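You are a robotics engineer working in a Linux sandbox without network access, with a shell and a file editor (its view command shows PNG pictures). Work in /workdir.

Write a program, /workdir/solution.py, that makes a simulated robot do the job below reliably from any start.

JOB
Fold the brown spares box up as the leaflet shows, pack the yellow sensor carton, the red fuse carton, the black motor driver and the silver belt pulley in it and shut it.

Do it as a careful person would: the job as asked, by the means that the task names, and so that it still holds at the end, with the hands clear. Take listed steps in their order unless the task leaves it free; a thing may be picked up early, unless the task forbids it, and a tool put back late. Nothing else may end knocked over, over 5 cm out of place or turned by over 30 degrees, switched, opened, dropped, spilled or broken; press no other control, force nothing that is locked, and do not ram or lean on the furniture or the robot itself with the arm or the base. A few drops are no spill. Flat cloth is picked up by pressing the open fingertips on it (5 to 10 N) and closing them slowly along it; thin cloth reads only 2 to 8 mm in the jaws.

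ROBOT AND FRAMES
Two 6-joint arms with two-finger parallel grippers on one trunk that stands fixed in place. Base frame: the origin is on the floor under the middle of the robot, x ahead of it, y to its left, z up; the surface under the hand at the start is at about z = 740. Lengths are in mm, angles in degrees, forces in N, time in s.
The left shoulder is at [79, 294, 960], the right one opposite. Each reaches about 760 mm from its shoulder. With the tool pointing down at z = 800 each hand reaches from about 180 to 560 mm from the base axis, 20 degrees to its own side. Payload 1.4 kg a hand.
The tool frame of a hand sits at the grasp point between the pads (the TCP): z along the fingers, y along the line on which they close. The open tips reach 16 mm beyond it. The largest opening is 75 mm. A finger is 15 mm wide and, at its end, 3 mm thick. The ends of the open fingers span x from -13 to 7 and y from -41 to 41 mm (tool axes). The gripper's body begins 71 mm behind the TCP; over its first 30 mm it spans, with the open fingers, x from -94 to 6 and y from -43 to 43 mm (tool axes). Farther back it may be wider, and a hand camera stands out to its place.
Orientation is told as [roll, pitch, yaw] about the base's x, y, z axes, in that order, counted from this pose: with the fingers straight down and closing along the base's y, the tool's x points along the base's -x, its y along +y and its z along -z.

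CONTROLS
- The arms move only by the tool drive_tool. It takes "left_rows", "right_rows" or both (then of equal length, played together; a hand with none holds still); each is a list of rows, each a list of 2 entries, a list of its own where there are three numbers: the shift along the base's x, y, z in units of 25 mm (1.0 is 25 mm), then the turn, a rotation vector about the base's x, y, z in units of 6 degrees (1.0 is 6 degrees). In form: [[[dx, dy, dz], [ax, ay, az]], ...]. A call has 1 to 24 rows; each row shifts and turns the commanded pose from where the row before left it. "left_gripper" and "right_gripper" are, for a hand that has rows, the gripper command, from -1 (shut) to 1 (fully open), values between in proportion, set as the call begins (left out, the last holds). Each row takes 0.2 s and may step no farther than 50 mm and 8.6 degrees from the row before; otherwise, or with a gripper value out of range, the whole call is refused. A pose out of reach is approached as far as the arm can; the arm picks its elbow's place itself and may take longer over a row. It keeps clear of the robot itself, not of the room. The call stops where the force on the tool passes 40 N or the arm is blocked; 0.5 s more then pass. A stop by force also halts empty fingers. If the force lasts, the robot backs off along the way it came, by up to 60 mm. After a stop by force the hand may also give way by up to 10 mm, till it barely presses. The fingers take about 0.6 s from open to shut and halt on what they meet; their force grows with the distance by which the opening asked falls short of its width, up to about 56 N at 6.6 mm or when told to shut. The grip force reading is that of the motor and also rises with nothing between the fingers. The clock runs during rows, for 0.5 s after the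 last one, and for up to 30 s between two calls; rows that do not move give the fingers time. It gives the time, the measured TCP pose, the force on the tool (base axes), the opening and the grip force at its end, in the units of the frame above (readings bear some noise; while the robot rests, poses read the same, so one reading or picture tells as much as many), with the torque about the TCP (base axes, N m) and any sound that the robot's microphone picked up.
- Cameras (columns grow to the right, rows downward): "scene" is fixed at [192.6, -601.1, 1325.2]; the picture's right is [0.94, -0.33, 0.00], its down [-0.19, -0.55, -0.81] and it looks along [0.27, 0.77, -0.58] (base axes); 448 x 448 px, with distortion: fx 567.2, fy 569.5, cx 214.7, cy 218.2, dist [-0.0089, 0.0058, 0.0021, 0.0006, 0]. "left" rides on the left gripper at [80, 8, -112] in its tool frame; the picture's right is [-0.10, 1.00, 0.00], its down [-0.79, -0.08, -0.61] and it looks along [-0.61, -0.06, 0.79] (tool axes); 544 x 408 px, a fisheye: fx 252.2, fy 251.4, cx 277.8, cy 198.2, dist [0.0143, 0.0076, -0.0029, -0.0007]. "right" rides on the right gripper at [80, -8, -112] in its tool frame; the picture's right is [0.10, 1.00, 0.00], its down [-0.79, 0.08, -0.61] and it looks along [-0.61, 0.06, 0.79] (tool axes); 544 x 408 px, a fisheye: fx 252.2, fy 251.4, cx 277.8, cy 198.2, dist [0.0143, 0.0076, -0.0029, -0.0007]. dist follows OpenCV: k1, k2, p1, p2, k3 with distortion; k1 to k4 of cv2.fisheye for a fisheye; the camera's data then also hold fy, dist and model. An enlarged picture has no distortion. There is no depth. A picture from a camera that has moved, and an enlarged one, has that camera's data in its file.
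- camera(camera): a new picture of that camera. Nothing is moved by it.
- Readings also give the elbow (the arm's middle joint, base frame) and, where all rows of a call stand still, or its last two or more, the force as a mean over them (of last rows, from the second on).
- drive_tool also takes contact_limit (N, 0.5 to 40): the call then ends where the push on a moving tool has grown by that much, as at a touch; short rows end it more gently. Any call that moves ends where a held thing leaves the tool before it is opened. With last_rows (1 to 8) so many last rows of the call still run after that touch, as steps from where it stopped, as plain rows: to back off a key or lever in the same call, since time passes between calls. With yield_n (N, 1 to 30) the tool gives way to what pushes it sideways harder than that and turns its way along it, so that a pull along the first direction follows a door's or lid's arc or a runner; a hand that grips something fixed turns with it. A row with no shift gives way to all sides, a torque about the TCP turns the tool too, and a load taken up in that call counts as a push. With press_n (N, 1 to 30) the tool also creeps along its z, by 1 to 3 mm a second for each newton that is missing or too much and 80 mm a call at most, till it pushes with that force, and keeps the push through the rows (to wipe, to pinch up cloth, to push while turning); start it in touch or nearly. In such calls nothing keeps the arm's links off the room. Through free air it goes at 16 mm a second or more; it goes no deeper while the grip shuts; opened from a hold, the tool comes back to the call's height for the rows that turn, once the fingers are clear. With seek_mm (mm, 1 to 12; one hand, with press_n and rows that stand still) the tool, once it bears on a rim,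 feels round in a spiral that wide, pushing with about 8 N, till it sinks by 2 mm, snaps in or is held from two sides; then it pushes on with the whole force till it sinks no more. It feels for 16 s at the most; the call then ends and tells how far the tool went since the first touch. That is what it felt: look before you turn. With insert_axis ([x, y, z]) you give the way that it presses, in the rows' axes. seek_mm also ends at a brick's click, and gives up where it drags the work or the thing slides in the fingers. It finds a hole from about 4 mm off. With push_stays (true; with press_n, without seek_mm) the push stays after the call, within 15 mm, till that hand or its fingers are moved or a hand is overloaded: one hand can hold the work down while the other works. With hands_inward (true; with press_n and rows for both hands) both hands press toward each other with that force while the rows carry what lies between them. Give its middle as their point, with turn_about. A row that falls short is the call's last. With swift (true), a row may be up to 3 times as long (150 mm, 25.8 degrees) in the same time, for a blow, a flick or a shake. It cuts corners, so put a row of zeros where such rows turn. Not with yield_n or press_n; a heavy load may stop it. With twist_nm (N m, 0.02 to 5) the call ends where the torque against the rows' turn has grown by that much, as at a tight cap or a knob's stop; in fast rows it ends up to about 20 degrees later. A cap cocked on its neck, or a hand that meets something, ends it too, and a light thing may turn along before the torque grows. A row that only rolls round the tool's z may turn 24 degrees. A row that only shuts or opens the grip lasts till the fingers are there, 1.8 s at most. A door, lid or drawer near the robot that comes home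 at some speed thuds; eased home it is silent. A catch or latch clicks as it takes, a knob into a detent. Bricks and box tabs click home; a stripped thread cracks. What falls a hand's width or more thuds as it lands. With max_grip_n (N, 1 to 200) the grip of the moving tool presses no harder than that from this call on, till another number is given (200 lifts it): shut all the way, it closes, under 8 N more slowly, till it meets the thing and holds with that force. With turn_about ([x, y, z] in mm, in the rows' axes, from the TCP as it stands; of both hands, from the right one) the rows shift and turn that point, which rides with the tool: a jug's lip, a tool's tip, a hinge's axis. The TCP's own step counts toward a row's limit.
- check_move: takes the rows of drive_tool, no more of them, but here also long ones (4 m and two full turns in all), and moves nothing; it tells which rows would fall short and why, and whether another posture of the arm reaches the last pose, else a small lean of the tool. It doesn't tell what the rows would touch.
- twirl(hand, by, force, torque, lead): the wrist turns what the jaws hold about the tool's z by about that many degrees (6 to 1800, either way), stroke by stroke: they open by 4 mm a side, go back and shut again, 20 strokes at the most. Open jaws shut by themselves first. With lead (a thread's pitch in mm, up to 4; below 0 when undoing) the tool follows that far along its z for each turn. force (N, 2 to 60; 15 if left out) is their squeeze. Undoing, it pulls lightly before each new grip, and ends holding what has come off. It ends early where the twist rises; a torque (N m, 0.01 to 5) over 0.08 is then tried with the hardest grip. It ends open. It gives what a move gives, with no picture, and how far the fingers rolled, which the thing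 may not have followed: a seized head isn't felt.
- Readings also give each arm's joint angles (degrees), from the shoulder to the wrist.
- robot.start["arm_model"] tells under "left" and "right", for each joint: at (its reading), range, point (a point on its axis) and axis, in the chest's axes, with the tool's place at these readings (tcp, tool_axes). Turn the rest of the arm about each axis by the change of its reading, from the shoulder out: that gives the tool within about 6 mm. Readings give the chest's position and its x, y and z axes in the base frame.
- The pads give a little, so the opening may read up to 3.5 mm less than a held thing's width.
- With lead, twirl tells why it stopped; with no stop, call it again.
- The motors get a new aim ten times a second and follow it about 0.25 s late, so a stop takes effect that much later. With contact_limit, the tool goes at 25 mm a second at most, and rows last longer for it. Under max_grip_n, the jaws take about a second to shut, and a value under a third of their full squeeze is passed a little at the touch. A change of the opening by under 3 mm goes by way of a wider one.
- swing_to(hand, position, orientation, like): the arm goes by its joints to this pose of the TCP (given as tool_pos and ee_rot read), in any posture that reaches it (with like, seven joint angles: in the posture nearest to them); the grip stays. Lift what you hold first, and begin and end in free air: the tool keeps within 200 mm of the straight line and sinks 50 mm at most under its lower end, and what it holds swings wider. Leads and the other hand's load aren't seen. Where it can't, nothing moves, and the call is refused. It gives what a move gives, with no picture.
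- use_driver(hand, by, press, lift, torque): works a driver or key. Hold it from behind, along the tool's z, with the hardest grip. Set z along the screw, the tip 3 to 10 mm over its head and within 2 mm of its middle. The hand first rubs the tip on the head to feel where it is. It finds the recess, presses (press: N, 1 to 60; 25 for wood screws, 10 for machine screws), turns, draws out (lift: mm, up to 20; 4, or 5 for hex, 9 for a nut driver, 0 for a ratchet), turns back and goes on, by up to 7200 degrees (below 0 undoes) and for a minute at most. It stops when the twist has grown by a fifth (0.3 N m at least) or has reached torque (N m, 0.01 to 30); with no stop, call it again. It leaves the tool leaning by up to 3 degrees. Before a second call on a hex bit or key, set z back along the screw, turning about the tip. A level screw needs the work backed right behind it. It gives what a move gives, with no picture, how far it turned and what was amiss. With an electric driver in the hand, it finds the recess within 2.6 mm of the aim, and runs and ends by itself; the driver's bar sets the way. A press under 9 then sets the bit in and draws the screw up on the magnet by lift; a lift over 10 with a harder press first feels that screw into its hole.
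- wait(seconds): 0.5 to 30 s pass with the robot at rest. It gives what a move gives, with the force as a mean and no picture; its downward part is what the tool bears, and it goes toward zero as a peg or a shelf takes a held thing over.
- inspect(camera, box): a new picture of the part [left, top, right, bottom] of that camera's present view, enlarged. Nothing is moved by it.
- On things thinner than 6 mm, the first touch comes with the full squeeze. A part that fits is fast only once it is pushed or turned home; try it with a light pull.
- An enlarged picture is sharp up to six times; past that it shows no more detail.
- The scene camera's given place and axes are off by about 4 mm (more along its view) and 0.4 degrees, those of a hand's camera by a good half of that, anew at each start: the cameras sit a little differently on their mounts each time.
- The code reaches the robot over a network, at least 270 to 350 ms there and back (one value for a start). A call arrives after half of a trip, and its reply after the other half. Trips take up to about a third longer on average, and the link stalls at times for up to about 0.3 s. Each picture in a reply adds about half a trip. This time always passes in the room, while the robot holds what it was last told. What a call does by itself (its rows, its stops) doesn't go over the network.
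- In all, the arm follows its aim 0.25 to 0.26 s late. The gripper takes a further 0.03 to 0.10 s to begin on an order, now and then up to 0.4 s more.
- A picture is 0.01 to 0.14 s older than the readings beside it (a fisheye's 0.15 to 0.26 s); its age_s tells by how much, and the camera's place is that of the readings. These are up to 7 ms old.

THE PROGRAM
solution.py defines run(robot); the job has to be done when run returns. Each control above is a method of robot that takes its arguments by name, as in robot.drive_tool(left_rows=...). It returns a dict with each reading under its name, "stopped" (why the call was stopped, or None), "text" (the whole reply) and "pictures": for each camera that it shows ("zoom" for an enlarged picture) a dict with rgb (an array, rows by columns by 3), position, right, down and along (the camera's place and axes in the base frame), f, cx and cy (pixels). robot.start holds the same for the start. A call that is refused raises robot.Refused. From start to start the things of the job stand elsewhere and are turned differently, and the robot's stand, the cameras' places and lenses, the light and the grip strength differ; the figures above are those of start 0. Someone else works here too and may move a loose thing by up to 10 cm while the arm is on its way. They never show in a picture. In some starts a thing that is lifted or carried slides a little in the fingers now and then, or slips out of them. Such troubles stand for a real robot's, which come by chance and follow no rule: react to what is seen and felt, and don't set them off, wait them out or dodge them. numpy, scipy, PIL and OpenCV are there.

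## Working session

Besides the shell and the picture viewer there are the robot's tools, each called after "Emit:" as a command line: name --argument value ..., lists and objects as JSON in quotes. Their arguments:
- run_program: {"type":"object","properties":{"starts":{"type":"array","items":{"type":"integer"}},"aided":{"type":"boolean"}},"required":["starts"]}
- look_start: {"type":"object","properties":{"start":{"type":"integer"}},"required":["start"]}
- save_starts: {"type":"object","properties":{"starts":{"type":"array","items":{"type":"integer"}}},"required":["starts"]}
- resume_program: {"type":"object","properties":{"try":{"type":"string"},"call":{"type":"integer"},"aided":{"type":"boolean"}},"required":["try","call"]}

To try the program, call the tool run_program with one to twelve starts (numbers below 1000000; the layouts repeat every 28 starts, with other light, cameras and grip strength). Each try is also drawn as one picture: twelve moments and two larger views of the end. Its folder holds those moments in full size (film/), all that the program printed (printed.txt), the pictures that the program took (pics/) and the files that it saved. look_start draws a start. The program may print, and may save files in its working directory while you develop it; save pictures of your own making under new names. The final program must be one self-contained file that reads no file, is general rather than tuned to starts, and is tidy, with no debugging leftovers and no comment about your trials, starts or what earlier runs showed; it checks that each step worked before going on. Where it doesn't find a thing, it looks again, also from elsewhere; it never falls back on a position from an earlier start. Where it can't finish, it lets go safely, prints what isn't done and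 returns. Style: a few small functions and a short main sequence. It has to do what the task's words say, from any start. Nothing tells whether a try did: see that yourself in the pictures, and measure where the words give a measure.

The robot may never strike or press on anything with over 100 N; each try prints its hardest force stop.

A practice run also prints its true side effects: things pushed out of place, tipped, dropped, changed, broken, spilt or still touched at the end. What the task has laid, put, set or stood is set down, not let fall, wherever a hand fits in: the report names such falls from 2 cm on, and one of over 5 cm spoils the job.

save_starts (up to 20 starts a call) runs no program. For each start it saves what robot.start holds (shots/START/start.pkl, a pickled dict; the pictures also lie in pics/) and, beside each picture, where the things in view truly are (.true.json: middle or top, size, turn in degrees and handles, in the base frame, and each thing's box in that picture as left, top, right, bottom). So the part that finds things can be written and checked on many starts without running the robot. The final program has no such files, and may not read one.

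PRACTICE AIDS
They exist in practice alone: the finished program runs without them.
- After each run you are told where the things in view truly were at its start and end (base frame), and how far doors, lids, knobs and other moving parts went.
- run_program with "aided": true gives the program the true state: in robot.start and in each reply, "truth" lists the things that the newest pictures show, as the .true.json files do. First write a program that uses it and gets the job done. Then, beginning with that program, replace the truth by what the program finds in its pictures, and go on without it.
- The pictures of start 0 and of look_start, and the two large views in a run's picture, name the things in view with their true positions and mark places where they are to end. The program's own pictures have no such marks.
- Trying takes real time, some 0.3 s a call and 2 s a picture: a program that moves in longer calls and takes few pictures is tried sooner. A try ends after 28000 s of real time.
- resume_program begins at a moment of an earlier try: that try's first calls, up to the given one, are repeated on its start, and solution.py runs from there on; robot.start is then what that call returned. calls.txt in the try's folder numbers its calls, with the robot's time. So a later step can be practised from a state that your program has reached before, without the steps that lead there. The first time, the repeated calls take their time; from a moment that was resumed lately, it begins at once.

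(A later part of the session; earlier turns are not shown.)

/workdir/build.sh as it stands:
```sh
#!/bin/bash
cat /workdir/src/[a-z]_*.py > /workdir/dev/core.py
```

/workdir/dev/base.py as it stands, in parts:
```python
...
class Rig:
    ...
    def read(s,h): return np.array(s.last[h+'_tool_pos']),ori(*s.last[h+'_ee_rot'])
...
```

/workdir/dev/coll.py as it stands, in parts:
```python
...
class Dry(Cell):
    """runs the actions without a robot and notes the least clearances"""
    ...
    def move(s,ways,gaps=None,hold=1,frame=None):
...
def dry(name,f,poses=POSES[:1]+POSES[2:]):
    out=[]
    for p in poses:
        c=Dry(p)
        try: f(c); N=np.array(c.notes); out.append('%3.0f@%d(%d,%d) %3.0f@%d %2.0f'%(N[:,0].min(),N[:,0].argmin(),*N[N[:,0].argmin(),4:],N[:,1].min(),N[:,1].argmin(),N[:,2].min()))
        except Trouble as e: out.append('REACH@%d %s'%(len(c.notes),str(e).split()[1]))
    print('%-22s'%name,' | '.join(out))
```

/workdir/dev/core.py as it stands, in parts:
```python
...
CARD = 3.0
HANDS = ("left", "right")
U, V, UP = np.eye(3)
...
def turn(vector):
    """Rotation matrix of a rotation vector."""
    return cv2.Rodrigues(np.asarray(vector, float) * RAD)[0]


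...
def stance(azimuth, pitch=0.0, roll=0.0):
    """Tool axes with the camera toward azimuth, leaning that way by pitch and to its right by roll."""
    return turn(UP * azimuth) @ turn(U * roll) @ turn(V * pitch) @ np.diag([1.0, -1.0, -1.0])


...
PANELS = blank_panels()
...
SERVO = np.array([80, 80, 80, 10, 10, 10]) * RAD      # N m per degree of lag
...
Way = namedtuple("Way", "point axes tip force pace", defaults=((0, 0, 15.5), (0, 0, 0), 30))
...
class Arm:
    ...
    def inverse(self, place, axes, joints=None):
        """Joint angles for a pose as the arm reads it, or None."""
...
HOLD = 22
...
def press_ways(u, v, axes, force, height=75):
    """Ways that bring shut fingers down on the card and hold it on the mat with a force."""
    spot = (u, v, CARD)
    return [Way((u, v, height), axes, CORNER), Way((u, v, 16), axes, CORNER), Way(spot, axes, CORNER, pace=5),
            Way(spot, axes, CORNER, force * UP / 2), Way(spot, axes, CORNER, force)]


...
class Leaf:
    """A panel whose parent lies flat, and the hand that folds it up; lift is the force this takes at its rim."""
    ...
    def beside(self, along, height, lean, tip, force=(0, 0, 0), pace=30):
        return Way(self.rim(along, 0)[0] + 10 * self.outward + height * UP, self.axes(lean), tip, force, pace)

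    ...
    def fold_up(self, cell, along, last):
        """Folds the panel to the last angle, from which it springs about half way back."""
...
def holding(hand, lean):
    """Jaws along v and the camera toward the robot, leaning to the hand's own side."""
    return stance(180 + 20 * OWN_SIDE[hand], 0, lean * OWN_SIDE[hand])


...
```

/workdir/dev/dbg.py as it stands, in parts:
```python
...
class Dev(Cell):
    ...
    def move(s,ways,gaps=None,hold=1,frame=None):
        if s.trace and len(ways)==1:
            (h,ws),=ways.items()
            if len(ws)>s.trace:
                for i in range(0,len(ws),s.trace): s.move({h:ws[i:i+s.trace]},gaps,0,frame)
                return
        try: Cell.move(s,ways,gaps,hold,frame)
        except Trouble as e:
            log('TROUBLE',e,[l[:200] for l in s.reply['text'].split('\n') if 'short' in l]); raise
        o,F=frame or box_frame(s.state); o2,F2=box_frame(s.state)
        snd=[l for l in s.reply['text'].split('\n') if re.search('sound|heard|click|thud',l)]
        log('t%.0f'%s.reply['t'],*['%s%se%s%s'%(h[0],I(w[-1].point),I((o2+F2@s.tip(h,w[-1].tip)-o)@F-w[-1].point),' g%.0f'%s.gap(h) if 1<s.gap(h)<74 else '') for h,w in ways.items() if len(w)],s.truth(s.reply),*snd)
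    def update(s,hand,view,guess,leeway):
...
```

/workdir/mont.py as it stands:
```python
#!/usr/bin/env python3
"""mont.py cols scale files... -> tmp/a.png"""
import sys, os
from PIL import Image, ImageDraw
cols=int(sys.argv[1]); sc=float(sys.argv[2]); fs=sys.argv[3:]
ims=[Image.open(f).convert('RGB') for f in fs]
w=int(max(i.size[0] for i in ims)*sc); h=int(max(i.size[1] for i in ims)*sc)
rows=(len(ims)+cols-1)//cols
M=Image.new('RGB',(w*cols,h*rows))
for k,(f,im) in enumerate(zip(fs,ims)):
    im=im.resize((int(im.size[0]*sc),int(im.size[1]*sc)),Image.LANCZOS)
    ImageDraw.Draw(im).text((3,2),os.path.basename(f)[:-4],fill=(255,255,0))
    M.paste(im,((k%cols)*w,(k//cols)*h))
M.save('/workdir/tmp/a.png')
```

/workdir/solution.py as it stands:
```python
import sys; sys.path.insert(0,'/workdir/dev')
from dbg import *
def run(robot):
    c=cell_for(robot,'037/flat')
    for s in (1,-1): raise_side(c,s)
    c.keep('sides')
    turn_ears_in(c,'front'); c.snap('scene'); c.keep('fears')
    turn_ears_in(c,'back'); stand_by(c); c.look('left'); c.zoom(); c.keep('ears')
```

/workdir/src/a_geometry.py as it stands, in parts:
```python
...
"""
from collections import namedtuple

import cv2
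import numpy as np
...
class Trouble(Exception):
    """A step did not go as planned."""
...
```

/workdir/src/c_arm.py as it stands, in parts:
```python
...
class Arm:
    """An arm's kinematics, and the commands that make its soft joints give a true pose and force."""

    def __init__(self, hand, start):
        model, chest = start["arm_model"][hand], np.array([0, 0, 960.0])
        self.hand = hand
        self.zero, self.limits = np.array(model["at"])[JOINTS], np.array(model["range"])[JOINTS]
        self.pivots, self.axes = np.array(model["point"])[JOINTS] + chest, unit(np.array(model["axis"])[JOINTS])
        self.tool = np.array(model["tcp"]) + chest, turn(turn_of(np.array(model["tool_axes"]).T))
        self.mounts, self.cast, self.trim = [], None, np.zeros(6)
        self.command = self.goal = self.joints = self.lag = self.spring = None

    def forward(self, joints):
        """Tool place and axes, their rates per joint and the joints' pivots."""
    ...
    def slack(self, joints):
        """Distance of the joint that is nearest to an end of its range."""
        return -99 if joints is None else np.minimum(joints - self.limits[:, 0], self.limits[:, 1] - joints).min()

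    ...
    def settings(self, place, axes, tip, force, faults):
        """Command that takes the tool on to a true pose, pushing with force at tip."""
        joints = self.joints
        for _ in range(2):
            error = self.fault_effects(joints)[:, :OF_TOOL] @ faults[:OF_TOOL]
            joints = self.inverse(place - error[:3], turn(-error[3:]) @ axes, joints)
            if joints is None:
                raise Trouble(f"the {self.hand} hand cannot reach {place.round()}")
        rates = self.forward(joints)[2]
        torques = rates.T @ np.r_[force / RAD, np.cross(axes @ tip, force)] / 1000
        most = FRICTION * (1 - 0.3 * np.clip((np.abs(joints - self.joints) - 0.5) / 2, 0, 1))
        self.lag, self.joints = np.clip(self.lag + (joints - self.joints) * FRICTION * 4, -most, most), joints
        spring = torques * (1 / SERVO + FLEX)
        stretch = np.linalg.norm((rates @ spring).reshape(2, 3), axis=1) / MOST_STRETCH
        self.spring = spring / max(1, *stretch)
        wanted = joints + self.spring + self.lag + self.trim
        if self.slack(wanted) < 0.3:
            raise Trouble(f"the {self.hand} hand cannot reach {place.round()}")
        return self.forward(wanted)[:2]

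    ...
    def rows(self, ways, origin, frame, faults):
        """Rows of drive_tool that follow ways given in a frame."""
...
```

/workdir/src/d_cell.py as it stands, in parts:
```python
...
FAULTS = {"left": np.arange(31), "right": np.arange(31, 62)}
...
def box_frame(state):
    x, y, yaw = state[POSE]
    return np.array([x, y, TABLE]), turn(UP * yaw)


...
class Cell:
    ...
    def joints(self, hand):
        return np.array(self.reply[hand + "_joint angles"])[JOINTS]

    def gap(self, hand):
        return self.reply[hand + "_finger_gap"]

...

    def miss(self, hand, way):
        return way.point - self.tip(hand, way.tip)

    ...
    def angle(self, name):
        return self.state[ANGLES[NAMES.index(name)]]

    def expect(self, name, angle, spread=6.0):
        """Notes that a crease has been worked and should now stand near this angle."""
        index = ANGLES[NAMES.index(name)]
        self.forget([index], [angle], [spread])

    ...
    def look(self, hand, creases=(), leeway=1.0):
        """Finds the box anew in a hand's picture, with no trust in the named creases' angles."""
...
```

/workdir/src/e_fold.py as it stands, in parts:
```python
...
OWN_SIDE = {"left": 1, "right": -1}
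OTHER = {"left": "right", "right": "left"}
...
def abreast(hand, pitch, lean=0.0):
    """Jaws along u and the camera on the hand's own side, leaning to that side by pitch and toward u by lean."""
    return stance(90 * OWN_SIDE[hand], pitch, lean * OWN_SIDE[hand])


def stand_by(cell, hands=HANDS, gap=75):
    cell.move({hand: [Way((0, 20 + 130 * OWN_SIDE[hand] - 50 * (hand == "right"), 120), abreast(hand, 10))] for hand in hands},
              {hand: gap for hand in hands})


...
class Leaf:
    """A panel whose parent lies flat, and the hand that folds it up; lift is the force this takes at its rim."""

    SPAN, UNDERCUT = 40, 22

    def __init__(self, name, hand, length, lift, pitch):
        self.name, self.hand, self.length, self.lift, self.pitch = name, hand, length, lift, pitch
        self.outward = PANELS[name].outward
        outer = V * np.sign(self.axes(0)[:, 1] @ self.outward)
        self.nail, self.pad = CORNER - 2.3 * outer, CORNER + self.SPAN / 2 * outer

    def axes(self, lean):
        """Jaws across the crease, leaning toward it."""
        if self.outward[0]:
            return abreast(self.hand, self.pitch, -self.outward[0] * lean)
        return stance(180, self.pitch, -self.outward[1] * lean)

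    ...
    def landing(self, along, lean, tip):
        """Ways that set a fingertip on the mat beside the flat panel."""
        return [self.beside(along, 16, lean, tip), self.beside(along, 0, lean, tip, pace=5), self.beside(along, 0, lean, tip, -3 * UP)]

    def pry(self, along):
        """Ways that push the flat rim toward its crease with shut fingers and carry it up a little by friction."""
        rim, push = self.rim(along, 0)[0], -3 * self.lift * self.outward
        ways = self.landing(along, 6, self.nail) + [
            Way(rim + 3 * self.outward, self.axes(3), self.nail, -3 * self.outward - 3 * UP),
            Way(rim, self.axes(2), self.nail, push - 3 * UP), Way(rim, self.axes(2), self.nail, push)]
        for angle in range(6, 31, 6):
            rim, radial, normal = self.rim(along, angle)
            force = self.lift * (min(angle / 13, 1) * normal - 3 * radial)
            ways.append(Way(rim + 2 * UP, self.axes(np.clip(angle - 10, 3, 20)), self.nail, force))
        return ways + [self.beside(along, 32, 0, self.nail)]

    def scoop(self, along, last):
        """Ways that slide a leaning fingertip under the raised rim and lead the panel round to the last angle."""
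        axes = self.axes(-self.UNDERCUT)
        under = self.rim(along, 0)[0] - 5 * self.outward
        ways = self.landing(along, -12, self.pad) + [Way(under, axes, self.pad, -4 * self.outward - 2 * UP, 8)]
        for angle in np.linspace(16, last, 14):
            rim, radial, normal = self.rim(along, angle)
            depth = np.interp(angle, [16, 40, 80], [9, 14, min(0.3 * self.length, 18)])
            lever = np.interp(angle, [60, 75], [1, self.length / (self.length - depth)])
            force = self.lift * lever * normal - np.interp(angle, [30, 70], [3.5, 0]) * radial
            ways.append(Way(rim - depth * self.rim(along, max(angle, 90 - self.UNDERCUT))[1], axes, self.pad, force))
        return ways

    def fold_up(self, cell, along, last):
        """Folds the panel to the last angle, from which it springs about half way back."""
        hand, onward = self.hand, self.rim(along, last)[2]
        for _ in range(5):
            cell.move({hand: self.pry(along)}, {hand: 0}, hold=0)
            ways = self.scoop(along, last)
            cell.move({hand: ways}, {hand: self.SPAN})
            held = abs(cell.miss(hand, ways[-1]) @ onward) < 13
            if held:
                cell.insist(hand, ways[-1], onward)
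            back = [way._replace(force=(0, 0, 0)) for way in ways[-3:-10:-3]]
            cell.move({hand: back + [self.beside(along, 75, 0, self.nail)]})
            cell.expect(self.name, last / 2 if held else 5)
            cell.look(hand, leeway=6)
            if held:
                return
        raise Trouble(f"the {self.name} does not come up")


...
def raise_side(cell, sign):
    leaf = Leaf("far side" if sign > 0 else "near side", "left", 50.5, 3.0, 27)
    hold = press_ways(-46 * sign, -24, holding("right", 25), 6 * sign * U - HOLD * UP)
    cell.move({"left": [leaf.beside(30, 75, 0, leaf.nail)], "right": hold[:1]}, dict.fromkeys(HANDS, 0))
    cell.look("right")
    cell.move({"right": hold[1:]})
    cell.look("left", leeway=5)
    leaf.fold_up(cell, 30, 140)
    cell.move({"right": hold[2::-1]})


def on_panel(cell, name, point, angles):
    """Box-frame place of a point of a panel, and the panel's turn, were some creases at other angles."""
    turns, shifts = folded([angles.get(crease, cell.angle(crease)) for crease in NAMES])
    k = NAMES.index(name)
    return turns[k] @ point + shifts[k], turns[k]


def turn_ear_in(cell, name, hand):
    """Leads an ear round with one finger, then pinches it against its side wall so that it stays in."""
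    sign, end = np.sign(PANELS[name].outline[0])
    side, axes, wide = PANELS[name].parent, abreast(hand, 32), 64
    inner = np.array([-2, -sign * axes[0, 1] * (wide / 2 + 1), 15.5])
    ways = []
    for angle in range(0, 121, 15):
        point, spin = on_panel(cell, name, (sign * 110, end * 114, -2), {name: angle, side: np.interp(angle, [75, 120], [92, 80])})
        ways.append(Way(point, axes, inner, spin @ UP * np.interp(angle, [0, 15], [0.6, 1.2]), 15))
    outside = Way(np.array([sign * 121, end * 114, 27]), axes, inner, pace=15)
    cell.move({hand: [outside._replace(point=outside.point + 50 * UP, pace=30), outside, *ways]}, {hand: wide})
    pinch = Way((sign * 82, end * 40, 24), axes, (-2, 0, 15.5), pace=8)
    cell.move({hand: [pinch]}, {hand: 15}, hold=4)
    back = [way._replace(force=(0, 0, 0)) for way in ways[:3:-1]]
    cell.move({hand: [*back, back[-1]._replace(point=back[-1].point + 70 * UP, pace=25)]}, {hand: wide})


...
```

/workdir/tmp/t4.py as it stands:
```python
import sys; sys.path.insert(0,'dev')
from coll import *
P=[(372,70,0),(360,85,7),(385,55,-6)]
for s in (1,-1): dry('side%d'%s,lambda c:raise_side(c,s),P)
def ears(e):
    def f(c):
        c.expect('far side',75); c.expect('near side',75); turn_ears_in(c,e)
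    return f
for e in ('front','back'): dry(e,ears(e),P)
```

```bash
cd /workdir; cat > tmp/t6.py <<'E'
import sys; sys.path.insert(0,'dev')
from coll import *
P=[(372,70,0),(360,85,7),(385,55,-6),(365,60,-6)]
for und in (14,18,22):
  for pitch in (27,35,42):
    Leaf.UNDERCUT=und
    def f(sign):
        def g(cell):
            leaf = Leaf("far side" if sign > 0 else "near side", "left", 50.5, 3.0, pitch)
            hold = press_ways(-46 * sign, -24, holding("right", 25), 6 * sign * U - HOLD * UP)
            cell.move({"left": [leaf.beside(30, 75, 0, leaf.nail)], "right": hold[:1]}); cell.move({"right": hold[1:]})
            leaf.fold_up(cell,30,140)
        return g
    for s in (1,-1): dry('%d %d %d'%(und,pitch,s),f(s),P)
E
python3 tmp/t6.py
```

```text
14 27 1                 24@3(7,19)  44@1 19 |  26@3(7,19)  40@1 29 | REACH@3 left |  23@3(7,19)  31@1 14
14 27 -1                26@3(6,13)  12@3 18 |  26@3(6,13)   1@3 16 |  26@3(6,13)  25@3 22 |  26@3(6,13)   5@3 18
14 35 1                 38@3(7,19)  44@1 25 |  41@3(7,19)  40@1 35 |  36@3(7,19)  51@1 12 |  35@3(7,19)  31@1 19
14 35 -1                44@3(6,13)  10@3 13 |  44@3(6,13)  -1@3  9 |  44@3(6,13)  26@3 17 |  44@3(6,13)   6@3 13
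14 42 1                 52@3(7,19)  44@1 29 |  56@3(7,19)  40@1 40 |  50@3(7,19)  51@1 16 |  50@3(7,19)  31@1 23
14 42 -1                59@3(6,13)  10@3  9 |  59@3(6,13)  -4@3  4 |  59@3(6,13)  28@3 15 |  59@3(6,13)   8@3 10
18 27 1                 25@3(7,19)  44@1  9 |  27@3(7,19)  40@1 22 | REACH@3 left | REACH@3 left
18 27 -1                28@3(6,13)  12@3 17 |  28@3(6,13)   1@3 15 |  28@3(6,13)  25@3 21 |  28@3(6,13)   5@3 17
18 35 1                 39@3(7,19)  44@1 16 |  42@3(7,19)  40@1 28 | REACH@3 left |  39@3(7,19)  31@1  9
18 35 -1                45@3(6,13)  10@3 12 |  45@3(6,13)  -1@3  9 |  45@3(6,13)  26@3 17 |  45@3(6,13)   6@3 12
18 42 1                 54@3(7,19)  44@1 21 |  57@3(7,19)  40@1 34 |  53@3(7,19)  51@1  3 |  52@3(7,19)  31@1 14
18 42 -1                60@3(6,13)  10@3  9 |  60@3(6,13)  -4@3  4 |  60@3(6,13)  28@3 14 |  60@3(6,13)   8@3 10
22 27 1                REACH@3 left |  29@3(7,19)  40@1 14 | REACH@3 left | REACH@3 left
22 27 -1                31@3(6,13)  12@3 15 |  31@3(6,13)   1@3 13 |  31@3(6,13)  25@3 18 |  31@3(6,13)   5@3 14
22 35 1                 43@3(7,19)  44@1  6 |  44@3(7,19)  40@1 21 | REACH@3 left | REACH@3 left
22 35 -1                47@3(6,13)  10@3  9 |  47@3(6,13)  -1@3  7 |  47@3(6,13)  26@3 14 |  47@3(6,13)   6@3  9
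22 42 1                 57@3(7,19)  44@1 12 |  59@3(7,19)  40@1 27 | REACH@3 left | REACH@3 left
22 42 -1                62@3(6,13)  10@3  6 |  62@3(6,13)  -4@3  2 |  62@3(6,13)  28@3 11 |  62@3(6,13)   8@3  7
```

```bash
cd /workdir; python3 - <<'E'
s=open('src/e_fold.py').read()
s=s.replace("    SPAN, UNDERCUT = 40, 22\n","    SPAN = 40\n")
s=s.replace("def scoop(self, along, last):","def scoop(self, along, last, undercut):").replace("self.UNDERCUT","undercut").replace("self.landing(along, -12, self.pad)","self.landing(along, -undercut / 2, self.pad)")
s=s.replace("ways = self.scoop(along, last)\n","ways = cell.feasible(hand, (self.scoop(along, last, undercut) for undercut in (22, 17, 12, 7, 3)))\n")
s=s.replace('"left", 50.5, 3.0, 27)','"left", 50.5, 3.0, 31 + 4 * sign)')
open('src/e_fold.py','w').write(s)
s=open('src/d_cell.py').read()
s=s.replace('''    def miss(self, hand, way):''','''    def feasible(self, hand, choices):
        """The first of some lists of ways that the hand can follow with room to spare."""
        for ways in choices:
            arm = copy(self.arms[hand])
            arm.margin = 6
            try:
                arm.rows(ways, *box_frame(self.state), self.state[FAULTS[hand]])
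                return ways
            except Trouble:
                continue
        raise Trouble(f"the {hand} hand cannot reach its work")

    def miss(self, hand, way):''')
open('src/d_cell.py','w').write(s)
s=open('src/c_arm.py').read()
s=s.replace("if self.slack(wanted) < 0.3:","if self.slack(wanted) < self.margin:").replace('''true pose and force."""

    def __init__''','''true pose and force."""

    margin = 0.3   # kept from the ends of the joints' ranges

    def __init__''')
open('src/c_arm.py','w').write(s)
s=open('src/a_geometry.py').read()
s=s.replace("from collections import namedtuple\n","from collections import namedtuple\nfrom copy import copy\n")
open('src/a_geometry.py','w').write(s)
E
./build.sh; python3 tmp/t4.py
```

```text
side1                   39@3(7,19)  44@1 18 |  44@3(7,19)  40@1 21 |  35@3(7,19)  51@1 15
side-1                  31@3(6,13)  14@3 15 |  31@3(6,13)   2@3 13 |  31@3(6,13)  27@3 18
front                   47@6(7,13)  17@5 16 |  47@6(7,13) -15@5  8 |  47@3(7,19)  44@5 23
back                    47@6(13,7)  18@5 29 |  47@6(13,7)  24@5 27 |  47@6(13,7)  13@5 28
```

Emit:
resume_program --try "037_start10" --call 26 --aided true

```text
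start 10: the program crashed; ended at 161 s after 44 calls; force stops 0; side effects: spares box is still touched; picture: runs/042_start10/film.png
truly, at the start (base frame, mm): brown spares box middle [367.0, 24.0, 741.0], turned 157.0 degrees; yellow sensor carton middle [565.0, 170.0, 750.0], turned 21.0 degrees; brown spares box inside top [367.0, 22.0, 743.0], turned 157.0 degrees; red fuse carton middle [617.0, 71.0, 750.0], turned 158.0 degrees; black motor driver middle [631.0, -19.0, 749.0], turned -92.0 degrees; silver belt pulley middle [624.0, -140.0, 750.0], turned -59.0 degrees; yellow plug middle [303.0, -431.0, 746.0], turned -90.0 degrees; yellow plug middle [303.0, -471.0, 746.0], turned -90.0 degrees; yellow plug middle [303.0, -391.0, 746.0], turned -90.0 degrees; yellow plug middle [303.0, -511.0, 746.0], turned -90.0 degrees; brown spares box right front ear middle [307.0, 161.0, 741.0], turned to -0.0 degrees (shut 90.0, open 0.0); brown spares box right side middle [267.0, 67.0, 741.0], turned to -0.0 degrees (shut 90.0, open 0.0); yellow lead middle [460.0, -432.0, 743.0]; yellow lead middle [460.0, -472.0, 743.0]; brown spares box front wall middle [408.0, 118.0, 741.0], turned to -0.0 degrees (shut 90.0, open 0.0); brown spares box wall top middle [419.0, 144.0, 741.0], turned to -0.0 degrees (shut 90.0, open 0.0)
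truly, at the end (base frame, mm): brown spares box middle [404.0, 67.0, 741.0], turned -175.0 degrees; yellow sensor carton middle [582.0, 172.0, 750.0], turned 14.0 degrees; brown spares box inside top [404.0, 65.0, 743.0], turned -175.0 degrees; red fuse carton middle [617.0, 71.0, 750.0], turned 158.0 degrees; black motor driver middle [631.0, -19.0, 749.0], turned -92.0 degrees; silver belt pulley middle [624.0, -140.0, 750.0], turned -59.0 degrees; brown spares box front wall middle [394.0, 169.0, 742.0], turned to 0.1 degrees (shut 90.0, open 0.0); brown spares box wall top middle [392.0, 198.0, 742.0], turned to 0.0 degrees (shut 90.0, open 0.0); brown spares box left side middle [495.0, 76.0, 766.0], turned to 72.9 degrees (shut 90.0, open 0.0); brown spares box right side middle [295.0, 57.0, 744.0], turned to 5.1 degrees (shut 90.0, open 0.0); brown spares box back wall middle [414.0, -35.0, 742.0], turned to 0.0 degrees (shut 90.0, open 0.0); brown spares box left front ear middle [483.0, 178.0, 767.0], turned to 5.1 degrees (shut 90.0, open 0.0); brown spares box right front ear middle [285.0, 159.0, 744.0], turned to 0.2 degrees (shut 90.0, open 0.0); brown spares box inner wall middle [389.0, 226.0, 742.0], turned to 0.7 degrees (shut 90.0, open 0.0); brown spares box left back ear middle [505.0, -25.0, 766.0], turned to -1.2 degrees (shut 90.0, open 0.0); brown spares box lid middle [423.0, -131.0, 742.0], turned to -0.0 degrees (shut 90.0, open 0.0)
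truly, parts that move: brown spares box right front ear turns from 90 (shut) to 0 (open) degrees: -0 at the start, -0 to 0.3 on the way, 0.2 at the end; brown spares box right side turns from 90 (shut) to 0 (open) degrees: -0 at the start, -0 to 5.1 on the way, 5.1 at the end; brown spares box front wall turns from 90 (shut) to 0 (open) degrees: -0 at the start, -0 to 0.5 on the way, 0.1 at the end; brown spares box wall top turns from 90 (shut) to 0 (open) degrees: -0 at the start, -0 to 0.2 on the way, 0 at the end; brown spares box inner wall turns from 90 (shut) to 0 (open) degrees: 0 at the start, 0 to 0.8 on the way, 0.7 at the end; brown spares box lid turns from 90 (shut) to 0 (open) degrees: -0 at the start, -0.2 to -0 on the way, -0 at the end; brown spares box back wall turns from 90 (shut) to 0 (open) degrees: 0 at the start, 0 to 0.2 on the way, 0 at the end; brown spares box right lid wing turns from 90 (shut) to 0 (open) degrees: 0 at the start, 0 to 0 on the way, 0 at the end
Traceback (most recent call last):
  File "solution.py", line 8, in run
    turn_ears_in(c,'back'); stand_by(c); c.look('left'); c.zoom(); c.keep('ears')
    ~~~~~~~~~~~~^^^^^^^^^^
  File "/workdir/dev/core.py", line 788, in turn_ears_in
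    turn_ear_in(cell, name, worker)
    ~~~~~~~~~~~^^^^^^^^^^^^^^^^^^^^
  File "/workdir/dev/core.py", line 771, in turn_ear_in
    cell.move({hand: [outside._replace(point=outside.point + 50 * UP, pace=30), outside, *ways]}, {hand: wide})
    ~~~~~~~~~^^^^^^^^^^^^^^^^^^^^^^^^^^^^^^^^^^^^^^^^^^^^^^^^^^^^^^^^^^^^^^^^^^^^^^^^^^^^^^^^^^^^^^^^^^^^^^^^^^
  File "/workdir/dev/dbg.py", line 32, in move
    try: Cell.move(s,ways,gaps,hold,frame)
         ~~~~~~~~~^^^^^^^^^^^^^^^^^^^^^^^^
  File "/workdir/dev/core.py", line 474, in move
    rows = {hand: self.arms[hand].rows(ways.get(hand, []), *frame, self.state[FAULTS[hand]])
                  ~~~~~~~~~~~~~~~~~~~~^^^^^^^^^^^^^^^^^^^^^^^^^^^^^^^^^^^^^^^^^^^^^^^^^^^^^^
  File "/workdir/dev/core.py", line 363, in rows
    rows += self.rows_to(*self.settings(*self.goal[:2], tip, self.goal[2], faults))
                          ~~~~~~~~~~~~~^^^^^^^^^^^^^^^^^^^^^^^^^^^^^^^^^^^^^^^^^^^
  File "/workdir/dev/core.py", line 330, in settings
    raise Trouble(f"the {self.hand} hand cannot reach {place.round()}")
core.Trouble: the right hand cannot reach [564. -42. 829.]
```

```bash
cd /workdir; ./lg
```

```text
/workdir/runs/042_start10
t54 l(144,30,75)e(1,3,5) r(-46,-24,75)e(-1,-2,-4)| L1 r 233 (402,61,1)|t58 r(-46,-24,3)e(-6,-1,-1)| L2 l 166 (401,59,1)|t64 l(144,30,32)e(10,1,8)|t71 l(58,30,25)e(-35,5,-16) g40|t74 l(144,30,75)e(-3,1,-2) g40| L3 l 157 (403,57,1)|t80 l(144,30,32)e(11,-1,10) (403,66,741,4,0) FS=3|t86 l(58,30,25)e(-9,-1,2) g40 FS=135|t89 l(144,30,75)e(-4,1,-6) g40 FS=72| L4 l 207 (399,57,4) FS=60|t92 r(-46,-24,75)e(2,1,2) (406,63,741,4,0)|t96 l(-144,30,75)e(1,-3,1) r(46,-24,75)e(0,-1,3)| L5 r 89 (399,60,5)|t100 r(46,-24,3)e(-3,1,-3)| L6 l 169 (397,61,5)|t106 l(-144,30,32)e(-2,1,-1) (410,65,741,2,0) NS=5|t113 l(-58,30,25)e(14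,3,3) g40|t116 l(-144,30,75)e(3,0,1) g40| L7 l 95 (399,63,4) NS=70|t119 r(46,-24,75)e(4,2,-2)|KEEP sides call 51|t121 l(0,110,100)e(4,1,2) g40 r(-10,-25,75)e(-1,2,-5)| L8 r 159 (403,65,2)|t125 r(-10,-25,3)e(-3,0,-2)| L9 l 52 (399,66,2)|t131 l(52,56,34)e(26,13,4) g63 FFE=5 FS=106|t133 l(82,40,24)e(13,2,9) g14 FS=98|t136 l(50,97,96)e(2,-3,0) g64 (404,67,741,5,0) FS=73| L10 l 134 (398,70,6) FS=74 FFE=21|t144 l(-52,56,34)e(-2,-7,1) g64|t146 l(-82,40,24)e(0,0,-1) g16|t149 l(-50,97,96)e(2,1,0) g64| L11 l 129 (398,70,6) NS=61|t152 r(-10,-25,75)e(2,1,-1)| snap|KEEP fears call 66|t156 r(0,-110,100)e(-1,-1,-3) l(-10,25,75)e(0,0,0)| L12 l 182 (395,68,6)|t160 l(-10,25,3)e(-3,1,-1)| L13 r 108 (398,66,6)|TROUBLE the right hand cannot reach [564. -42. 829.] []|
```

```bash
cd /workdir; ls runs/042_start10/film; ./mont.py 3 0.6 runs/042_start10/pics/fit00{2,4,7,9}.jpg runs/042_start10/pics/fit01{0,1}.jpg
```

```text
00_49s.png
01_54s.png
02_70s.png
03_80s.png
04_93s.png
05_100s.png
06_112s.png
07_119s.png
08_143s.png
09_152s.png
10_161s.png
11_161s.png
```

View /workdir/tmp/a.png

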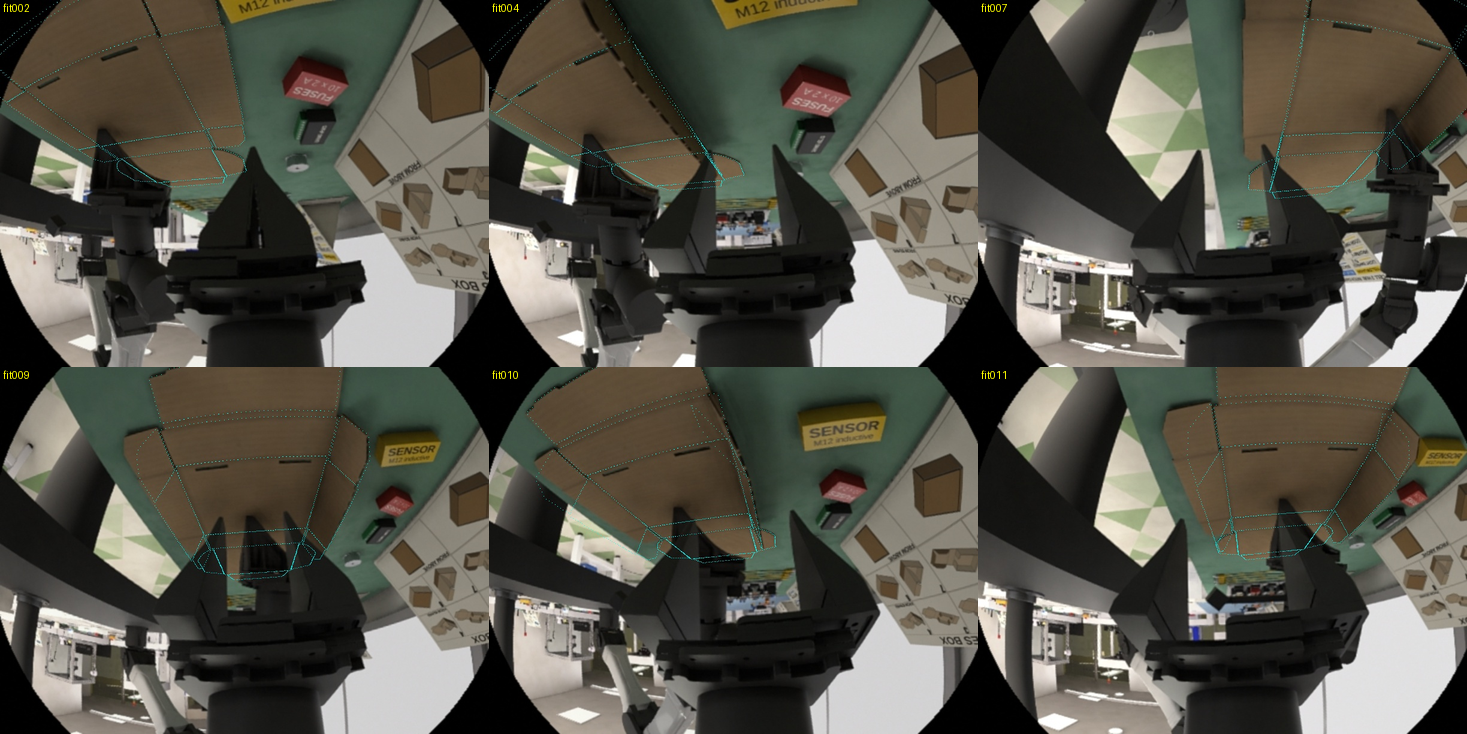

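```bash
cd /workdir; grep -h TRIAL runs/02[0-4]*/log.txt | cut -c1-220; tail -n +8 runs/023_start8/solution.py | cut -c1-250;  tail -n +3 runs/025_start9/solution.py | cut -c1-250; grep -h "TRUTH\|TRIAL" runs/025*/log.txt | cut -c1-100 | head -20
```

```text
TRIAL 10 0 4 0 1 held 0.4 rest 0.4
TRIAL 10 0 7 0 1 held 2.6 rest 2.6
TRIAL 5 0 5 0 1 held 0.0 rest 0.0
TRIAL rest 0.4
TRIAL rest 0.0
TRIAL inner5 0.6/-0.2 2.0/-0.4 4.5/-0.0 5.9/-0.0 0.3/9.3 rest 0.3
TRIAL inner18 0.4/-0.2 0.5/0.0 2.1/-0.2 0.9/8.6 rest 0.9
TRIAL corner+ 1.1/-1.6 3.9/-1.6 4.6/-1.4 7.0/-1.2 7.6/-1.4 7.9/-1.3 9.3/-0.9 rest 0.1
TRIAL corner- -0.0/3.4 rest -0.0
TRIAL outer0 1.6/-0.4 5.1/-0.5 5.2/-0.3 6.6/-0.3 7.8/-0.3 8.2/1.1 -0.0/12.2 rest -0.0
TRIAL outer12 0.0/0.1 0.2/0.2 2.8/0.3 1.2/7.5 rest 1.2
TRIAL edge0 2.2/-1.1 4.3/-0.8 4.4/-0.6 5.4/0.8 0.4/10.3 rest 0.4
TRIAL edge-8 1.2/-0.3 1.7/-0.3 3.6/-0.2 6.0/-0.2 7.8/-0.0 9.0/0.1 -0.0/12.1 rest -0.0
    def st(u,z,F):
        g.move(left=W([u,10,z],R,T,F=F,n=3),quiet=True); p=g.inbox('left',T); b=ls(g); log(u,z,F,b,'tip',p,'d %.1f'%(50.5*np.sin(b*RAD)-p[2]))
    for f in (2,4): st(133,1,[-f,0,0])
    for z in (10,18,26,32):
        u=84+np.sqrt(50.5**2-(z+6)**2)
        st(u,z,[-3,0,1]); st(u,z-8,[-3,0,0]); st(u,z-16,[-3,0,0])
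def run(robot):
    g=Cell(robot); rng=np.random.default_rng(1); out=[]
    D=tool([0,0,-1],[-1,0,0])
    g.go(left=[([300,200,900],D)],right=[([300,-200,900],D)],grip={'left':-1,'right':-1},hold=2)
    def ok(h,p,R):
        q,e,m=g.K[h].ik(np.array(p),R); return e<.1 and m>4
    def ro():
        a=rng.uniform(0,360); return rot([np.cos(a*RAD),np.sin(a*RAD),0],rng.uniform(0,40))
    t0=time.time()
    while len(out)<700 and time.time()-t0<420:
        c=np.array([rng.uniform(260,500),rng.uniform(-180,180),770]); a=rng.uniform(-10,190)*RAD; d=np.array([np.cos(a),np.sin(a),0])
        P={}; rows={}
        for h,s in (('left',1),('right',-1)):
            for _ in range(10):
                sh=np.array([60,300*s]); az=np.degrees(np.arctan2(*(c[:2]-sh)[::-1])); yaw=az+rng.uniform(-110,110); T=ro()
                R=T@rot([0,0,1],yaw)@D; z=[0,0,rng.uniform(-15,40)]; p0=c+z+s*d*130+[0,s*50,0]; p1=c+z+s*d*5
                if p0[0]>220 and ok(h,p0,R) and ok(h,p1,R): break
            else: break
            p,Q=g.cmd[h]; r=[]
            for q,S in ((p,rot([0,0,1],yaw/2)@D),(p0+[0,s*60,40],rot([0,0,1],yaw*.9)@D),(p0,R),(p1,R)):
                r.append([((q-p)/25).tolist(),(rotvec(S@Q.T)/6).tolist()]); p,Q=q,S
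            P[h]=(p0,p1,R); rows[h+'_rows']=r
        if len(P)<2: continue
        try: r=robot.check_move(**rows); out.append((P,r['text']))
        except robot.Refused as e: log(e)
    pickle.dump((out,robot.start['arm_model']),open('coll.pkl','wb')); log(len(out),time.time()-t0)
```

```bash
cd /workdir; for r in 021 022 026 027; do echo "## $r"; tail -n +5 runs/${r}_*/solution.py | cut -c1-230 | tail -14;  grep -h "TRIAL" runs/${r}_*/log.txt | cut -c1-200; done; grep -h "TRUTH" runs/02[126]*/log.txt | cut -c1-60 | sed 's/TRUTH//; s/\[.*//' | tr -d '\n' | sed 's/  */ /g' | cut -c1-900
```

```text
## 021
def trial(g,phi,follow,f,roll=0,rows=1,top=48,down=3):
    gap=40 if phi>4 else 0; R=rot([1,0,0],roll)@tool([-np.sin(phi*RAD),0,-np.cos(phi*RAD)],[0,1,0]); T=(6.6*np.sign(roll)*np.sign(-R[2,0])*np.sign(roll) if roll else 0,np.sign(R[0,1])*gap/2,15.5)
    g.move(left=[W([141,10,12],R,T),W([141,10,0],R,T,mm=5,F=[0,0,-down]),W([134.5,10,0],R,T,F=[-f-down*.8,0,-down],n=4)],hold=1)
    ws=[]
    for a in np.arange(4,top+1,4):
        c,n=np.cos(a*RAD),np.sin(a*RAD); t=.5+a/50
        ws.append(W([84+50.5*c,10,50.5*n+4],rot([0,1,0],-a*follow)@R,T,F=[-f*c-t*n,0,-f*n+t*c],n=rows))
    g.move(left=ws,hold=0); a=ls(g)
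    g.move(left=[W(ws[-1].p+[0,0,15],R,T),W([145,10,55],R,T)],quiet=True)
    log('TRIAL',phi,follow,f,roll,rows,'held',a,'rest',ls(g)); return ls(g)>2
def run(robot):
    g=Cell(robot,'/workdir/runs/015_start8/s0.pkl')
    for v in ((5,0,5),(5,1,5),(5,1,8)):
        if trial(g,*v): break
TRIAL 5 0 5 0 1 held 0.0 rest 0.0
## 022
def trial(g,R,T,f,follow=0,top=30,down=3,step=2.5):
    g.move(left=[W([141,10,12],R,T),W([141,10,0],R,T,mm=5,F=[0,0,-down]),W([134.5,10,0],R,T,F=[-f-down*.8,0,-down],n=4)],hold=1)
    for a in np.arange(step,top+1,step):
        c,n=np.cos(a*RAD),np.sin(a*RAD); t=.5+a/50
        g.move(left=W([84+50.5*c,10,50.5*n+4],rot([0,1,0],-a*follow)@R,T,F=[-f*c-t*n,0,-f*n+t*c],n=1),hold=0,quiet=True)
        p=g.inbox('left',T); b=ls(g); log(a,b,'tip',p,'drift %.1f'%(p[2]-50.5*np.sin(b*RAD)),g.last['left_finger_force'])
        if p[0]<115: break
    g.move(left=[W(p+[0,0,15],R,T),W([145,10,55],R,T)],quiet=True)
    log('TRIAL rest',ls(g)); return ls(g)>1
def run(robot):
    g=Cell(robot,'/workdir/runs/015_start8/s0.pkl')
    R=tool([-np.sin(10*RAD),0,-np.cos(10*RAD)],[0,1,0]); T=(0,np.sign(R[0,1])*20,15.5)
    if trial(g,R,T,4): return
    if trial(g,R,T,10): return
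TRIAL rest 0.4
TRIAL rest 0.0
## 026
    stand_by(c); c.look('left'); c.look('right')
    slide_blank(c,np.array([350,70,0.]))
    stand_by(c); c.look('left'); c.look('right')
    c.keep('flat')
    s=1; name='far side'
    tip=CORNER+[0,-s*2.3,0]; ax=lambda a: abreast('left',15,-s*max(10,a-8))
    w=pry_up(name,40,50.5,ax,tip)
    h=hold_down('right',-s*40,-50)
    c.move({'left':[w[0]._replace(point=w[0].point+50*UP)],'right':h[:1]},dict.fromkeys(HANDS,0)); c.look('left'); c.look('right')
    c.move({'right':h[1:]}); c.keep('held')
    c.trace=2
    c.move({'left':w})
    c.move({'left':sweep_over(name,40,50.5,lambda a:abreast('left',15,-s*10),tip,np.arange(15,136,10),12)})
    c.zoom()
## 027
        go(P,A,48,3,'in',d=-10*U); go(P,A,70,3,'slowup',d=-10*U); go(P,A,110,30,'up')
    pickle.dump(rec,open('rec.pkl','wb'))

==> runs/027_start9/solution.py <==
    c.swing('left',(320,190,170),stance(170)); c.swing('right',(320,-130,170),stance(190))
    def go(P,A,dz,pace,tag,hold=1,d=np.zeros(3)):
        Cell.move(c,{h:[Way(P[h]+dz*UP+d,A[h],pace=pace)] for h in HANDS},dict.fromkeys(HANDS,0),hold,BASE_FRAME)
        for h in HANDS: a=c.arms[h]; rec.append((h,tag,a.joints.copy(),a.lag.copy(),c.joints(h),a.forward(a.joints)[2]))
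    for i in range(8):
        P={'left':np.array([rng.uniform(240,490),rng.uniform(130,250),0]),'right':np.array([rng.uniform(240,470),rng.uniform(-220,-100),0])}
        A={h:abreast(h,rng.uniform(0,25),rng.uniform(-15,5)) for h in HANDS}
        go(P,A,110,30,'travel'); go(P,A,60,30,'down'); go(P,A,48,5,'slow'); go(P,A,48,5,'wait',3)
        go(P,A,48,3,'in',d=-10*U); go(P,A,70,3,'slowup',d=-10*U); go(P,A,110,30,'up')
    pickle.dump(rec,open('rec.pkl','wb'))grep: runs/027_*/log.txt: No such file or directory
```

```bash
cd /workdir; python3 - <<'E'
s=open('src/e_fold.py').read()
s=s.replace('''        for angle in range(6, 31, 6):
            rim, radial, normal = self.rim(along, angle)
            force = self.lift * (min(angle / 13, 1) * normal - 3 * radial)
            ways.append(Way(rim + 2 * UP, self.axes(np.clip(angle - 10, 3, 20)), self.nail, force))
        return ways + [self.beside(along, 32, 0, self.nail)]
''','''        for angle in range(6, 43, 6):
            rim, radial, normal = self.rim(along, angle)
            force = self.lift * (min(angle / 13, 1) * normal - 3 * radial)
            ways.append(Way(rim + 2 * UP, self.axes(np.clip(angle - 10, 3, 20)), self.nail, force))
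        return ways
''')
s=s.replace('''        ways = self.landing(along, -undercut / 2, self.pad) + [Way(under, axes, self.pad, -4 * self.outward - 2 * UP, 8)]
''','''        ways = [self.beside(along, 35, 0, self.nail), *self.landing(along, -undercut / 2, self.pad)]
        ways += [Way(under, axes, self.pad, -6 * self.outward - 2.5 * UP, 8)] * 3
''')
s=s.replace("np.interp(angle, [30, 70], [3.5, 0])","np.interp(angle, [25, 70], [5, 0])").replace("np.interp(angle, [16, 40, 80], [9, 14,","np.interp(angle, [16, 40, 80], [10, 14,")
s=s.replace('''            cell.move({hand: self.pry(along)}, {hand: 0}, hold=0)
''','''            cell.move({hand: self.pry(along)}, {hand: 0})
''')
s=s.replace('''            held = abs(cell.miss(hand, ways[-1]) @ onward) < 13
            if held:
''','''            if cell.miss(hand, ways[-1]) @ onward < 20:
''')
s=s.replace('''            cell.expect(self.name, last / 2 if held else 5)
            cell.look(hand, leeway=6)
            if held:
                return
''','''            cell.look(hand, [self.name], leeway=6)
            if cell.angle(self.name) > 50:
                return cell.expect(self.name, last / 2, 4)
''')
a=s.index('def turn_ear_in(')
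s=s[:a]+'''def ear_ways(cell, name, first):
    """Ways on which the jaws twist an ear in from the first angle on, holding its side wall upright."""
    sign, end = np.sign(PANELS[name].outline[0])
    azimuth, reach = (90, 42) if sign == end else (270, 33)
    return [Way(on_panel(cell, name, (sign * 111, end * (73 + reach), CARD / 2), {name: angle, PANELS[name].parent: 90})[0],
                stance(azimuth + sign * end * angle)) for angle in np.linspace(first, 148, 11)]


def turn_ear_in(cell, name, hand):
    """Grips an ear and twists it in well past the square, from where it springs back."""
    sign, end = np.sign(PANELS[name].outline[0])
    ways = cell.feasible(hand, (ear_ways(cell, name, cell.angle(name) + ahead) for ahead in range(0, 50, 8)))
    top = on_panel(cell, name, (sign * 124, end * 108, CARD / 2), {})[0]
    start = ways[0]._replace(point=np.r_[top[:2], ways[0].point[2]])
    cell.move({hand: [start._replace(point=start.point + 55 * UP), start._replace(pace=14)]}, {hand: 46})
    cell.move({hand: [ways[0]._replace(pace=4)]}, {hand: 0}, hold=2)
    cell.move({hand: ways[1:]})
    cell.move({hand: ways[-3:-6:-2]}, hold=0)
    cell.move({hand: [ways[-5]] * 2 + [ways[-5]._replace(point=ways[-5].point + 70 * UP, pace=20)]}, {hand: 30})


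def turn_ears_in(cell, end):
    worker = "left" if end == "front" else "right"
    holder = OTHER[worker]
    hold = press_ways(0, 165 * OWN_SIDE[holder], abreast(holder, 12), -10 * UP)
    cell.move({worker: [Way((0, 100 * OWN_SIDE[worker], 110), abreast(worker, 10))], holder: hold[:1]}, {holder: 0})
    cell.move({holder: hold[1:]})
    cell.look(worker, leeway=5)
    for side in "far", "near":
        name = f"{side} {end} ear"
        turn_ear_in(cell, name, worker)
        cell.expect(PANELS[name].parent, cell.angle(PANELS[name].parent), 5)
        cell.look(worker, [name])
    cell.move({holder: hold[2::-1]})
'''
open('src/e_fold.py','w').write(s)
s=open('dev/dbg.py').read()
s=s.replace("""' g%.0f'%s.gap(h) if 1<s.gap(h)<74 else '')""","""(' g%.0f'%s.gap(h) if 1<s.gap(h)<74 else '')+(' b%.1f'%s.borne(h) if s.arms[h].spring.any() else ''))""")
open('dev/dbg.py','w').write(s)
s=open('src/d_cell.py').read()
s=s.replace('''    def miss(self, hand, way):''','''    def borne(self, hand):
        """How much of the force that the hand should push with meets resistance, from about 0 to 1."""
        arm = self.arms[hand]
        return (arm.joints + arm.spring - self.joints(hand)) * SERVO @ arm.spring / (arm.spring * SERVO @ arm.spring)

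    def miss(self, hand, way):''')
open('src/d_cell.py','w').write(s)
E
./build.sh; python3 tmp/t4.py
```

```text
side1                   39@3(7,19)  44@1 15 |  44@3(7,19)  40@1 17 |  35@3(7,19)  51@1 13
side-1                  23@2(6,13)  18@3 15 |  23@2(6,13)   6@3 14 |  23@2(6,13)  31@3 18
front                   26@9(7,7)  65@9  8 |  26@9(7,7)  46@9  7 |  23@9(21,19)  85@9 15
back                    18@9(7,7)  72@9  8 | REACH@6 right |  18@9(7,7)  78@9  3
```

```bash
cd /workdir; sed -i 's/hold = press_ways(0, 165 \* OWN_SIDE\[holder\], abreast(holder, 12), -10 \* UP)/hold = press_ways(0, 165 if end == "back" else -190, abreast(holder, 22), -10 * UP)/' src/e_fold.py; ./build.sh; cat > tmp/t6.py <<'E'
import sys; sys.path.insert(0,'dev')
from coll import *
c=Dry((360,85,7)); c.expect('near side',72); a=c.arms['right']; o,F=box_frame(c.state); print(a.limits.T)
for w in ear_ways(c,'near back ear',24)[::2]:
    R=F@w.axes; print(a.inverse(o+F@w.point-R@w.tip,R).round())
E
python3 tmp/t6.py; python3 tmp/t4.py
```

```text
[[-148.  -88.    2.  -88.    2. -118.]
 [ 173.  118.  175.   88.  178.  118.]]
[ 40.  32. 112.  37.  90.  99.]
[ 41.  38. 100.  42.  90.  75.]
[43. 44. 89. 47. 90. 52.]
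[46. 49. 80. 51. 90. 31.]
[51. 52. 74. 53. 90. 11.]
[ 55.  52.  74.  54.  90. -10.]
side1                   39@3(7,19)  44@1 15 |  44@3(7,19)  40@1 17 |  35@3(7,19)  51@1 13
side-1                  23@2(6,13)  18@3 15 |  23@2(6,13)   6@3 14 |  23@2(6,13)  31@3 18
front                   70@9(7,7)  65@9  8 |  70@9(7,7)  46@9  7 |  70@9(7,7)  85@9 15
back                    37@9(7,7)  72@9  8 | REACH@6 right |  37@9(7,7)  78@9  3
```

```bash
cd /workdir; python3 - <<'E'
s=open('src/e_fold.py').read()
s=s.replace('''PANELS[name].parent: 90})[0],
                stance(azimuth + sign * end * angle))''','''PANELS[name].parent: 96})[0],
                turn(V * -6 * sign) @ stance(azimuth + sign * end * angle))''')
s=s.replace('''    cell.move({hand: [ways[-5]] * 2 + [ways[-5]._replace(point=ways[-5].point + 70 * UP, pace=20)]}, {hand: 30})
''','''    rest = ways[-5]
    cell.move({hand: [rest, rest, rest._replace(point=rest.point + 40 * UP, pace=20), waiting(hand)]}, {hand: 30})
''')
s=s.replace('''def stand_by(cell, hands=HANDS, gap=75):
    cell.move({hand: [Way((0, 20 + 130 * OWN_SIDE[hand] - 50 * (hand == "right"), 120), abreast(hand, 10))] for hand in hands},
              {hand: gap for hand in hands})
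''','''def waiting(hand, distance=100):
    """Where a hand has a good view of the box."""
    return Way((0, distance * OWN_SIDE[hand], 115), abreast(hand, 10))


def stand_by(cell, hands=HANDS, gap=75):
    cell.move({hand: [waiting(hand, 155)] for hand in hands}, dict.fromkeys(hands, gap))
''')
s=s.replace("[Way((0, 100 * OWN_SIDE[worker], 110), abreast(worker, 10))]","[waiting(worker)]")
open('src/e_fold.py','w').write(s)
E
./build.sh; python3 tmp/t4.py
```

```text
side1                   39@3(7,19)  44@1 15 |  44@3(7,19)  40@1 17 |  35@3(7,19)  51@1 13
side-1                  23@2(6,13)  18@3 15 |  23@2(6,13)   6@3 14 |  23@2(6,13)  31@3 18
front                   69@9(7,7)  83@9 18 |  69@9(7,7)  60@7 10 |  69@9(7,7) 103@9 24
back                    37@9(7,7)  85@7 11 |  37@9(7,7)  87@9  9 |  37@9(7,7)  86@7  6
```

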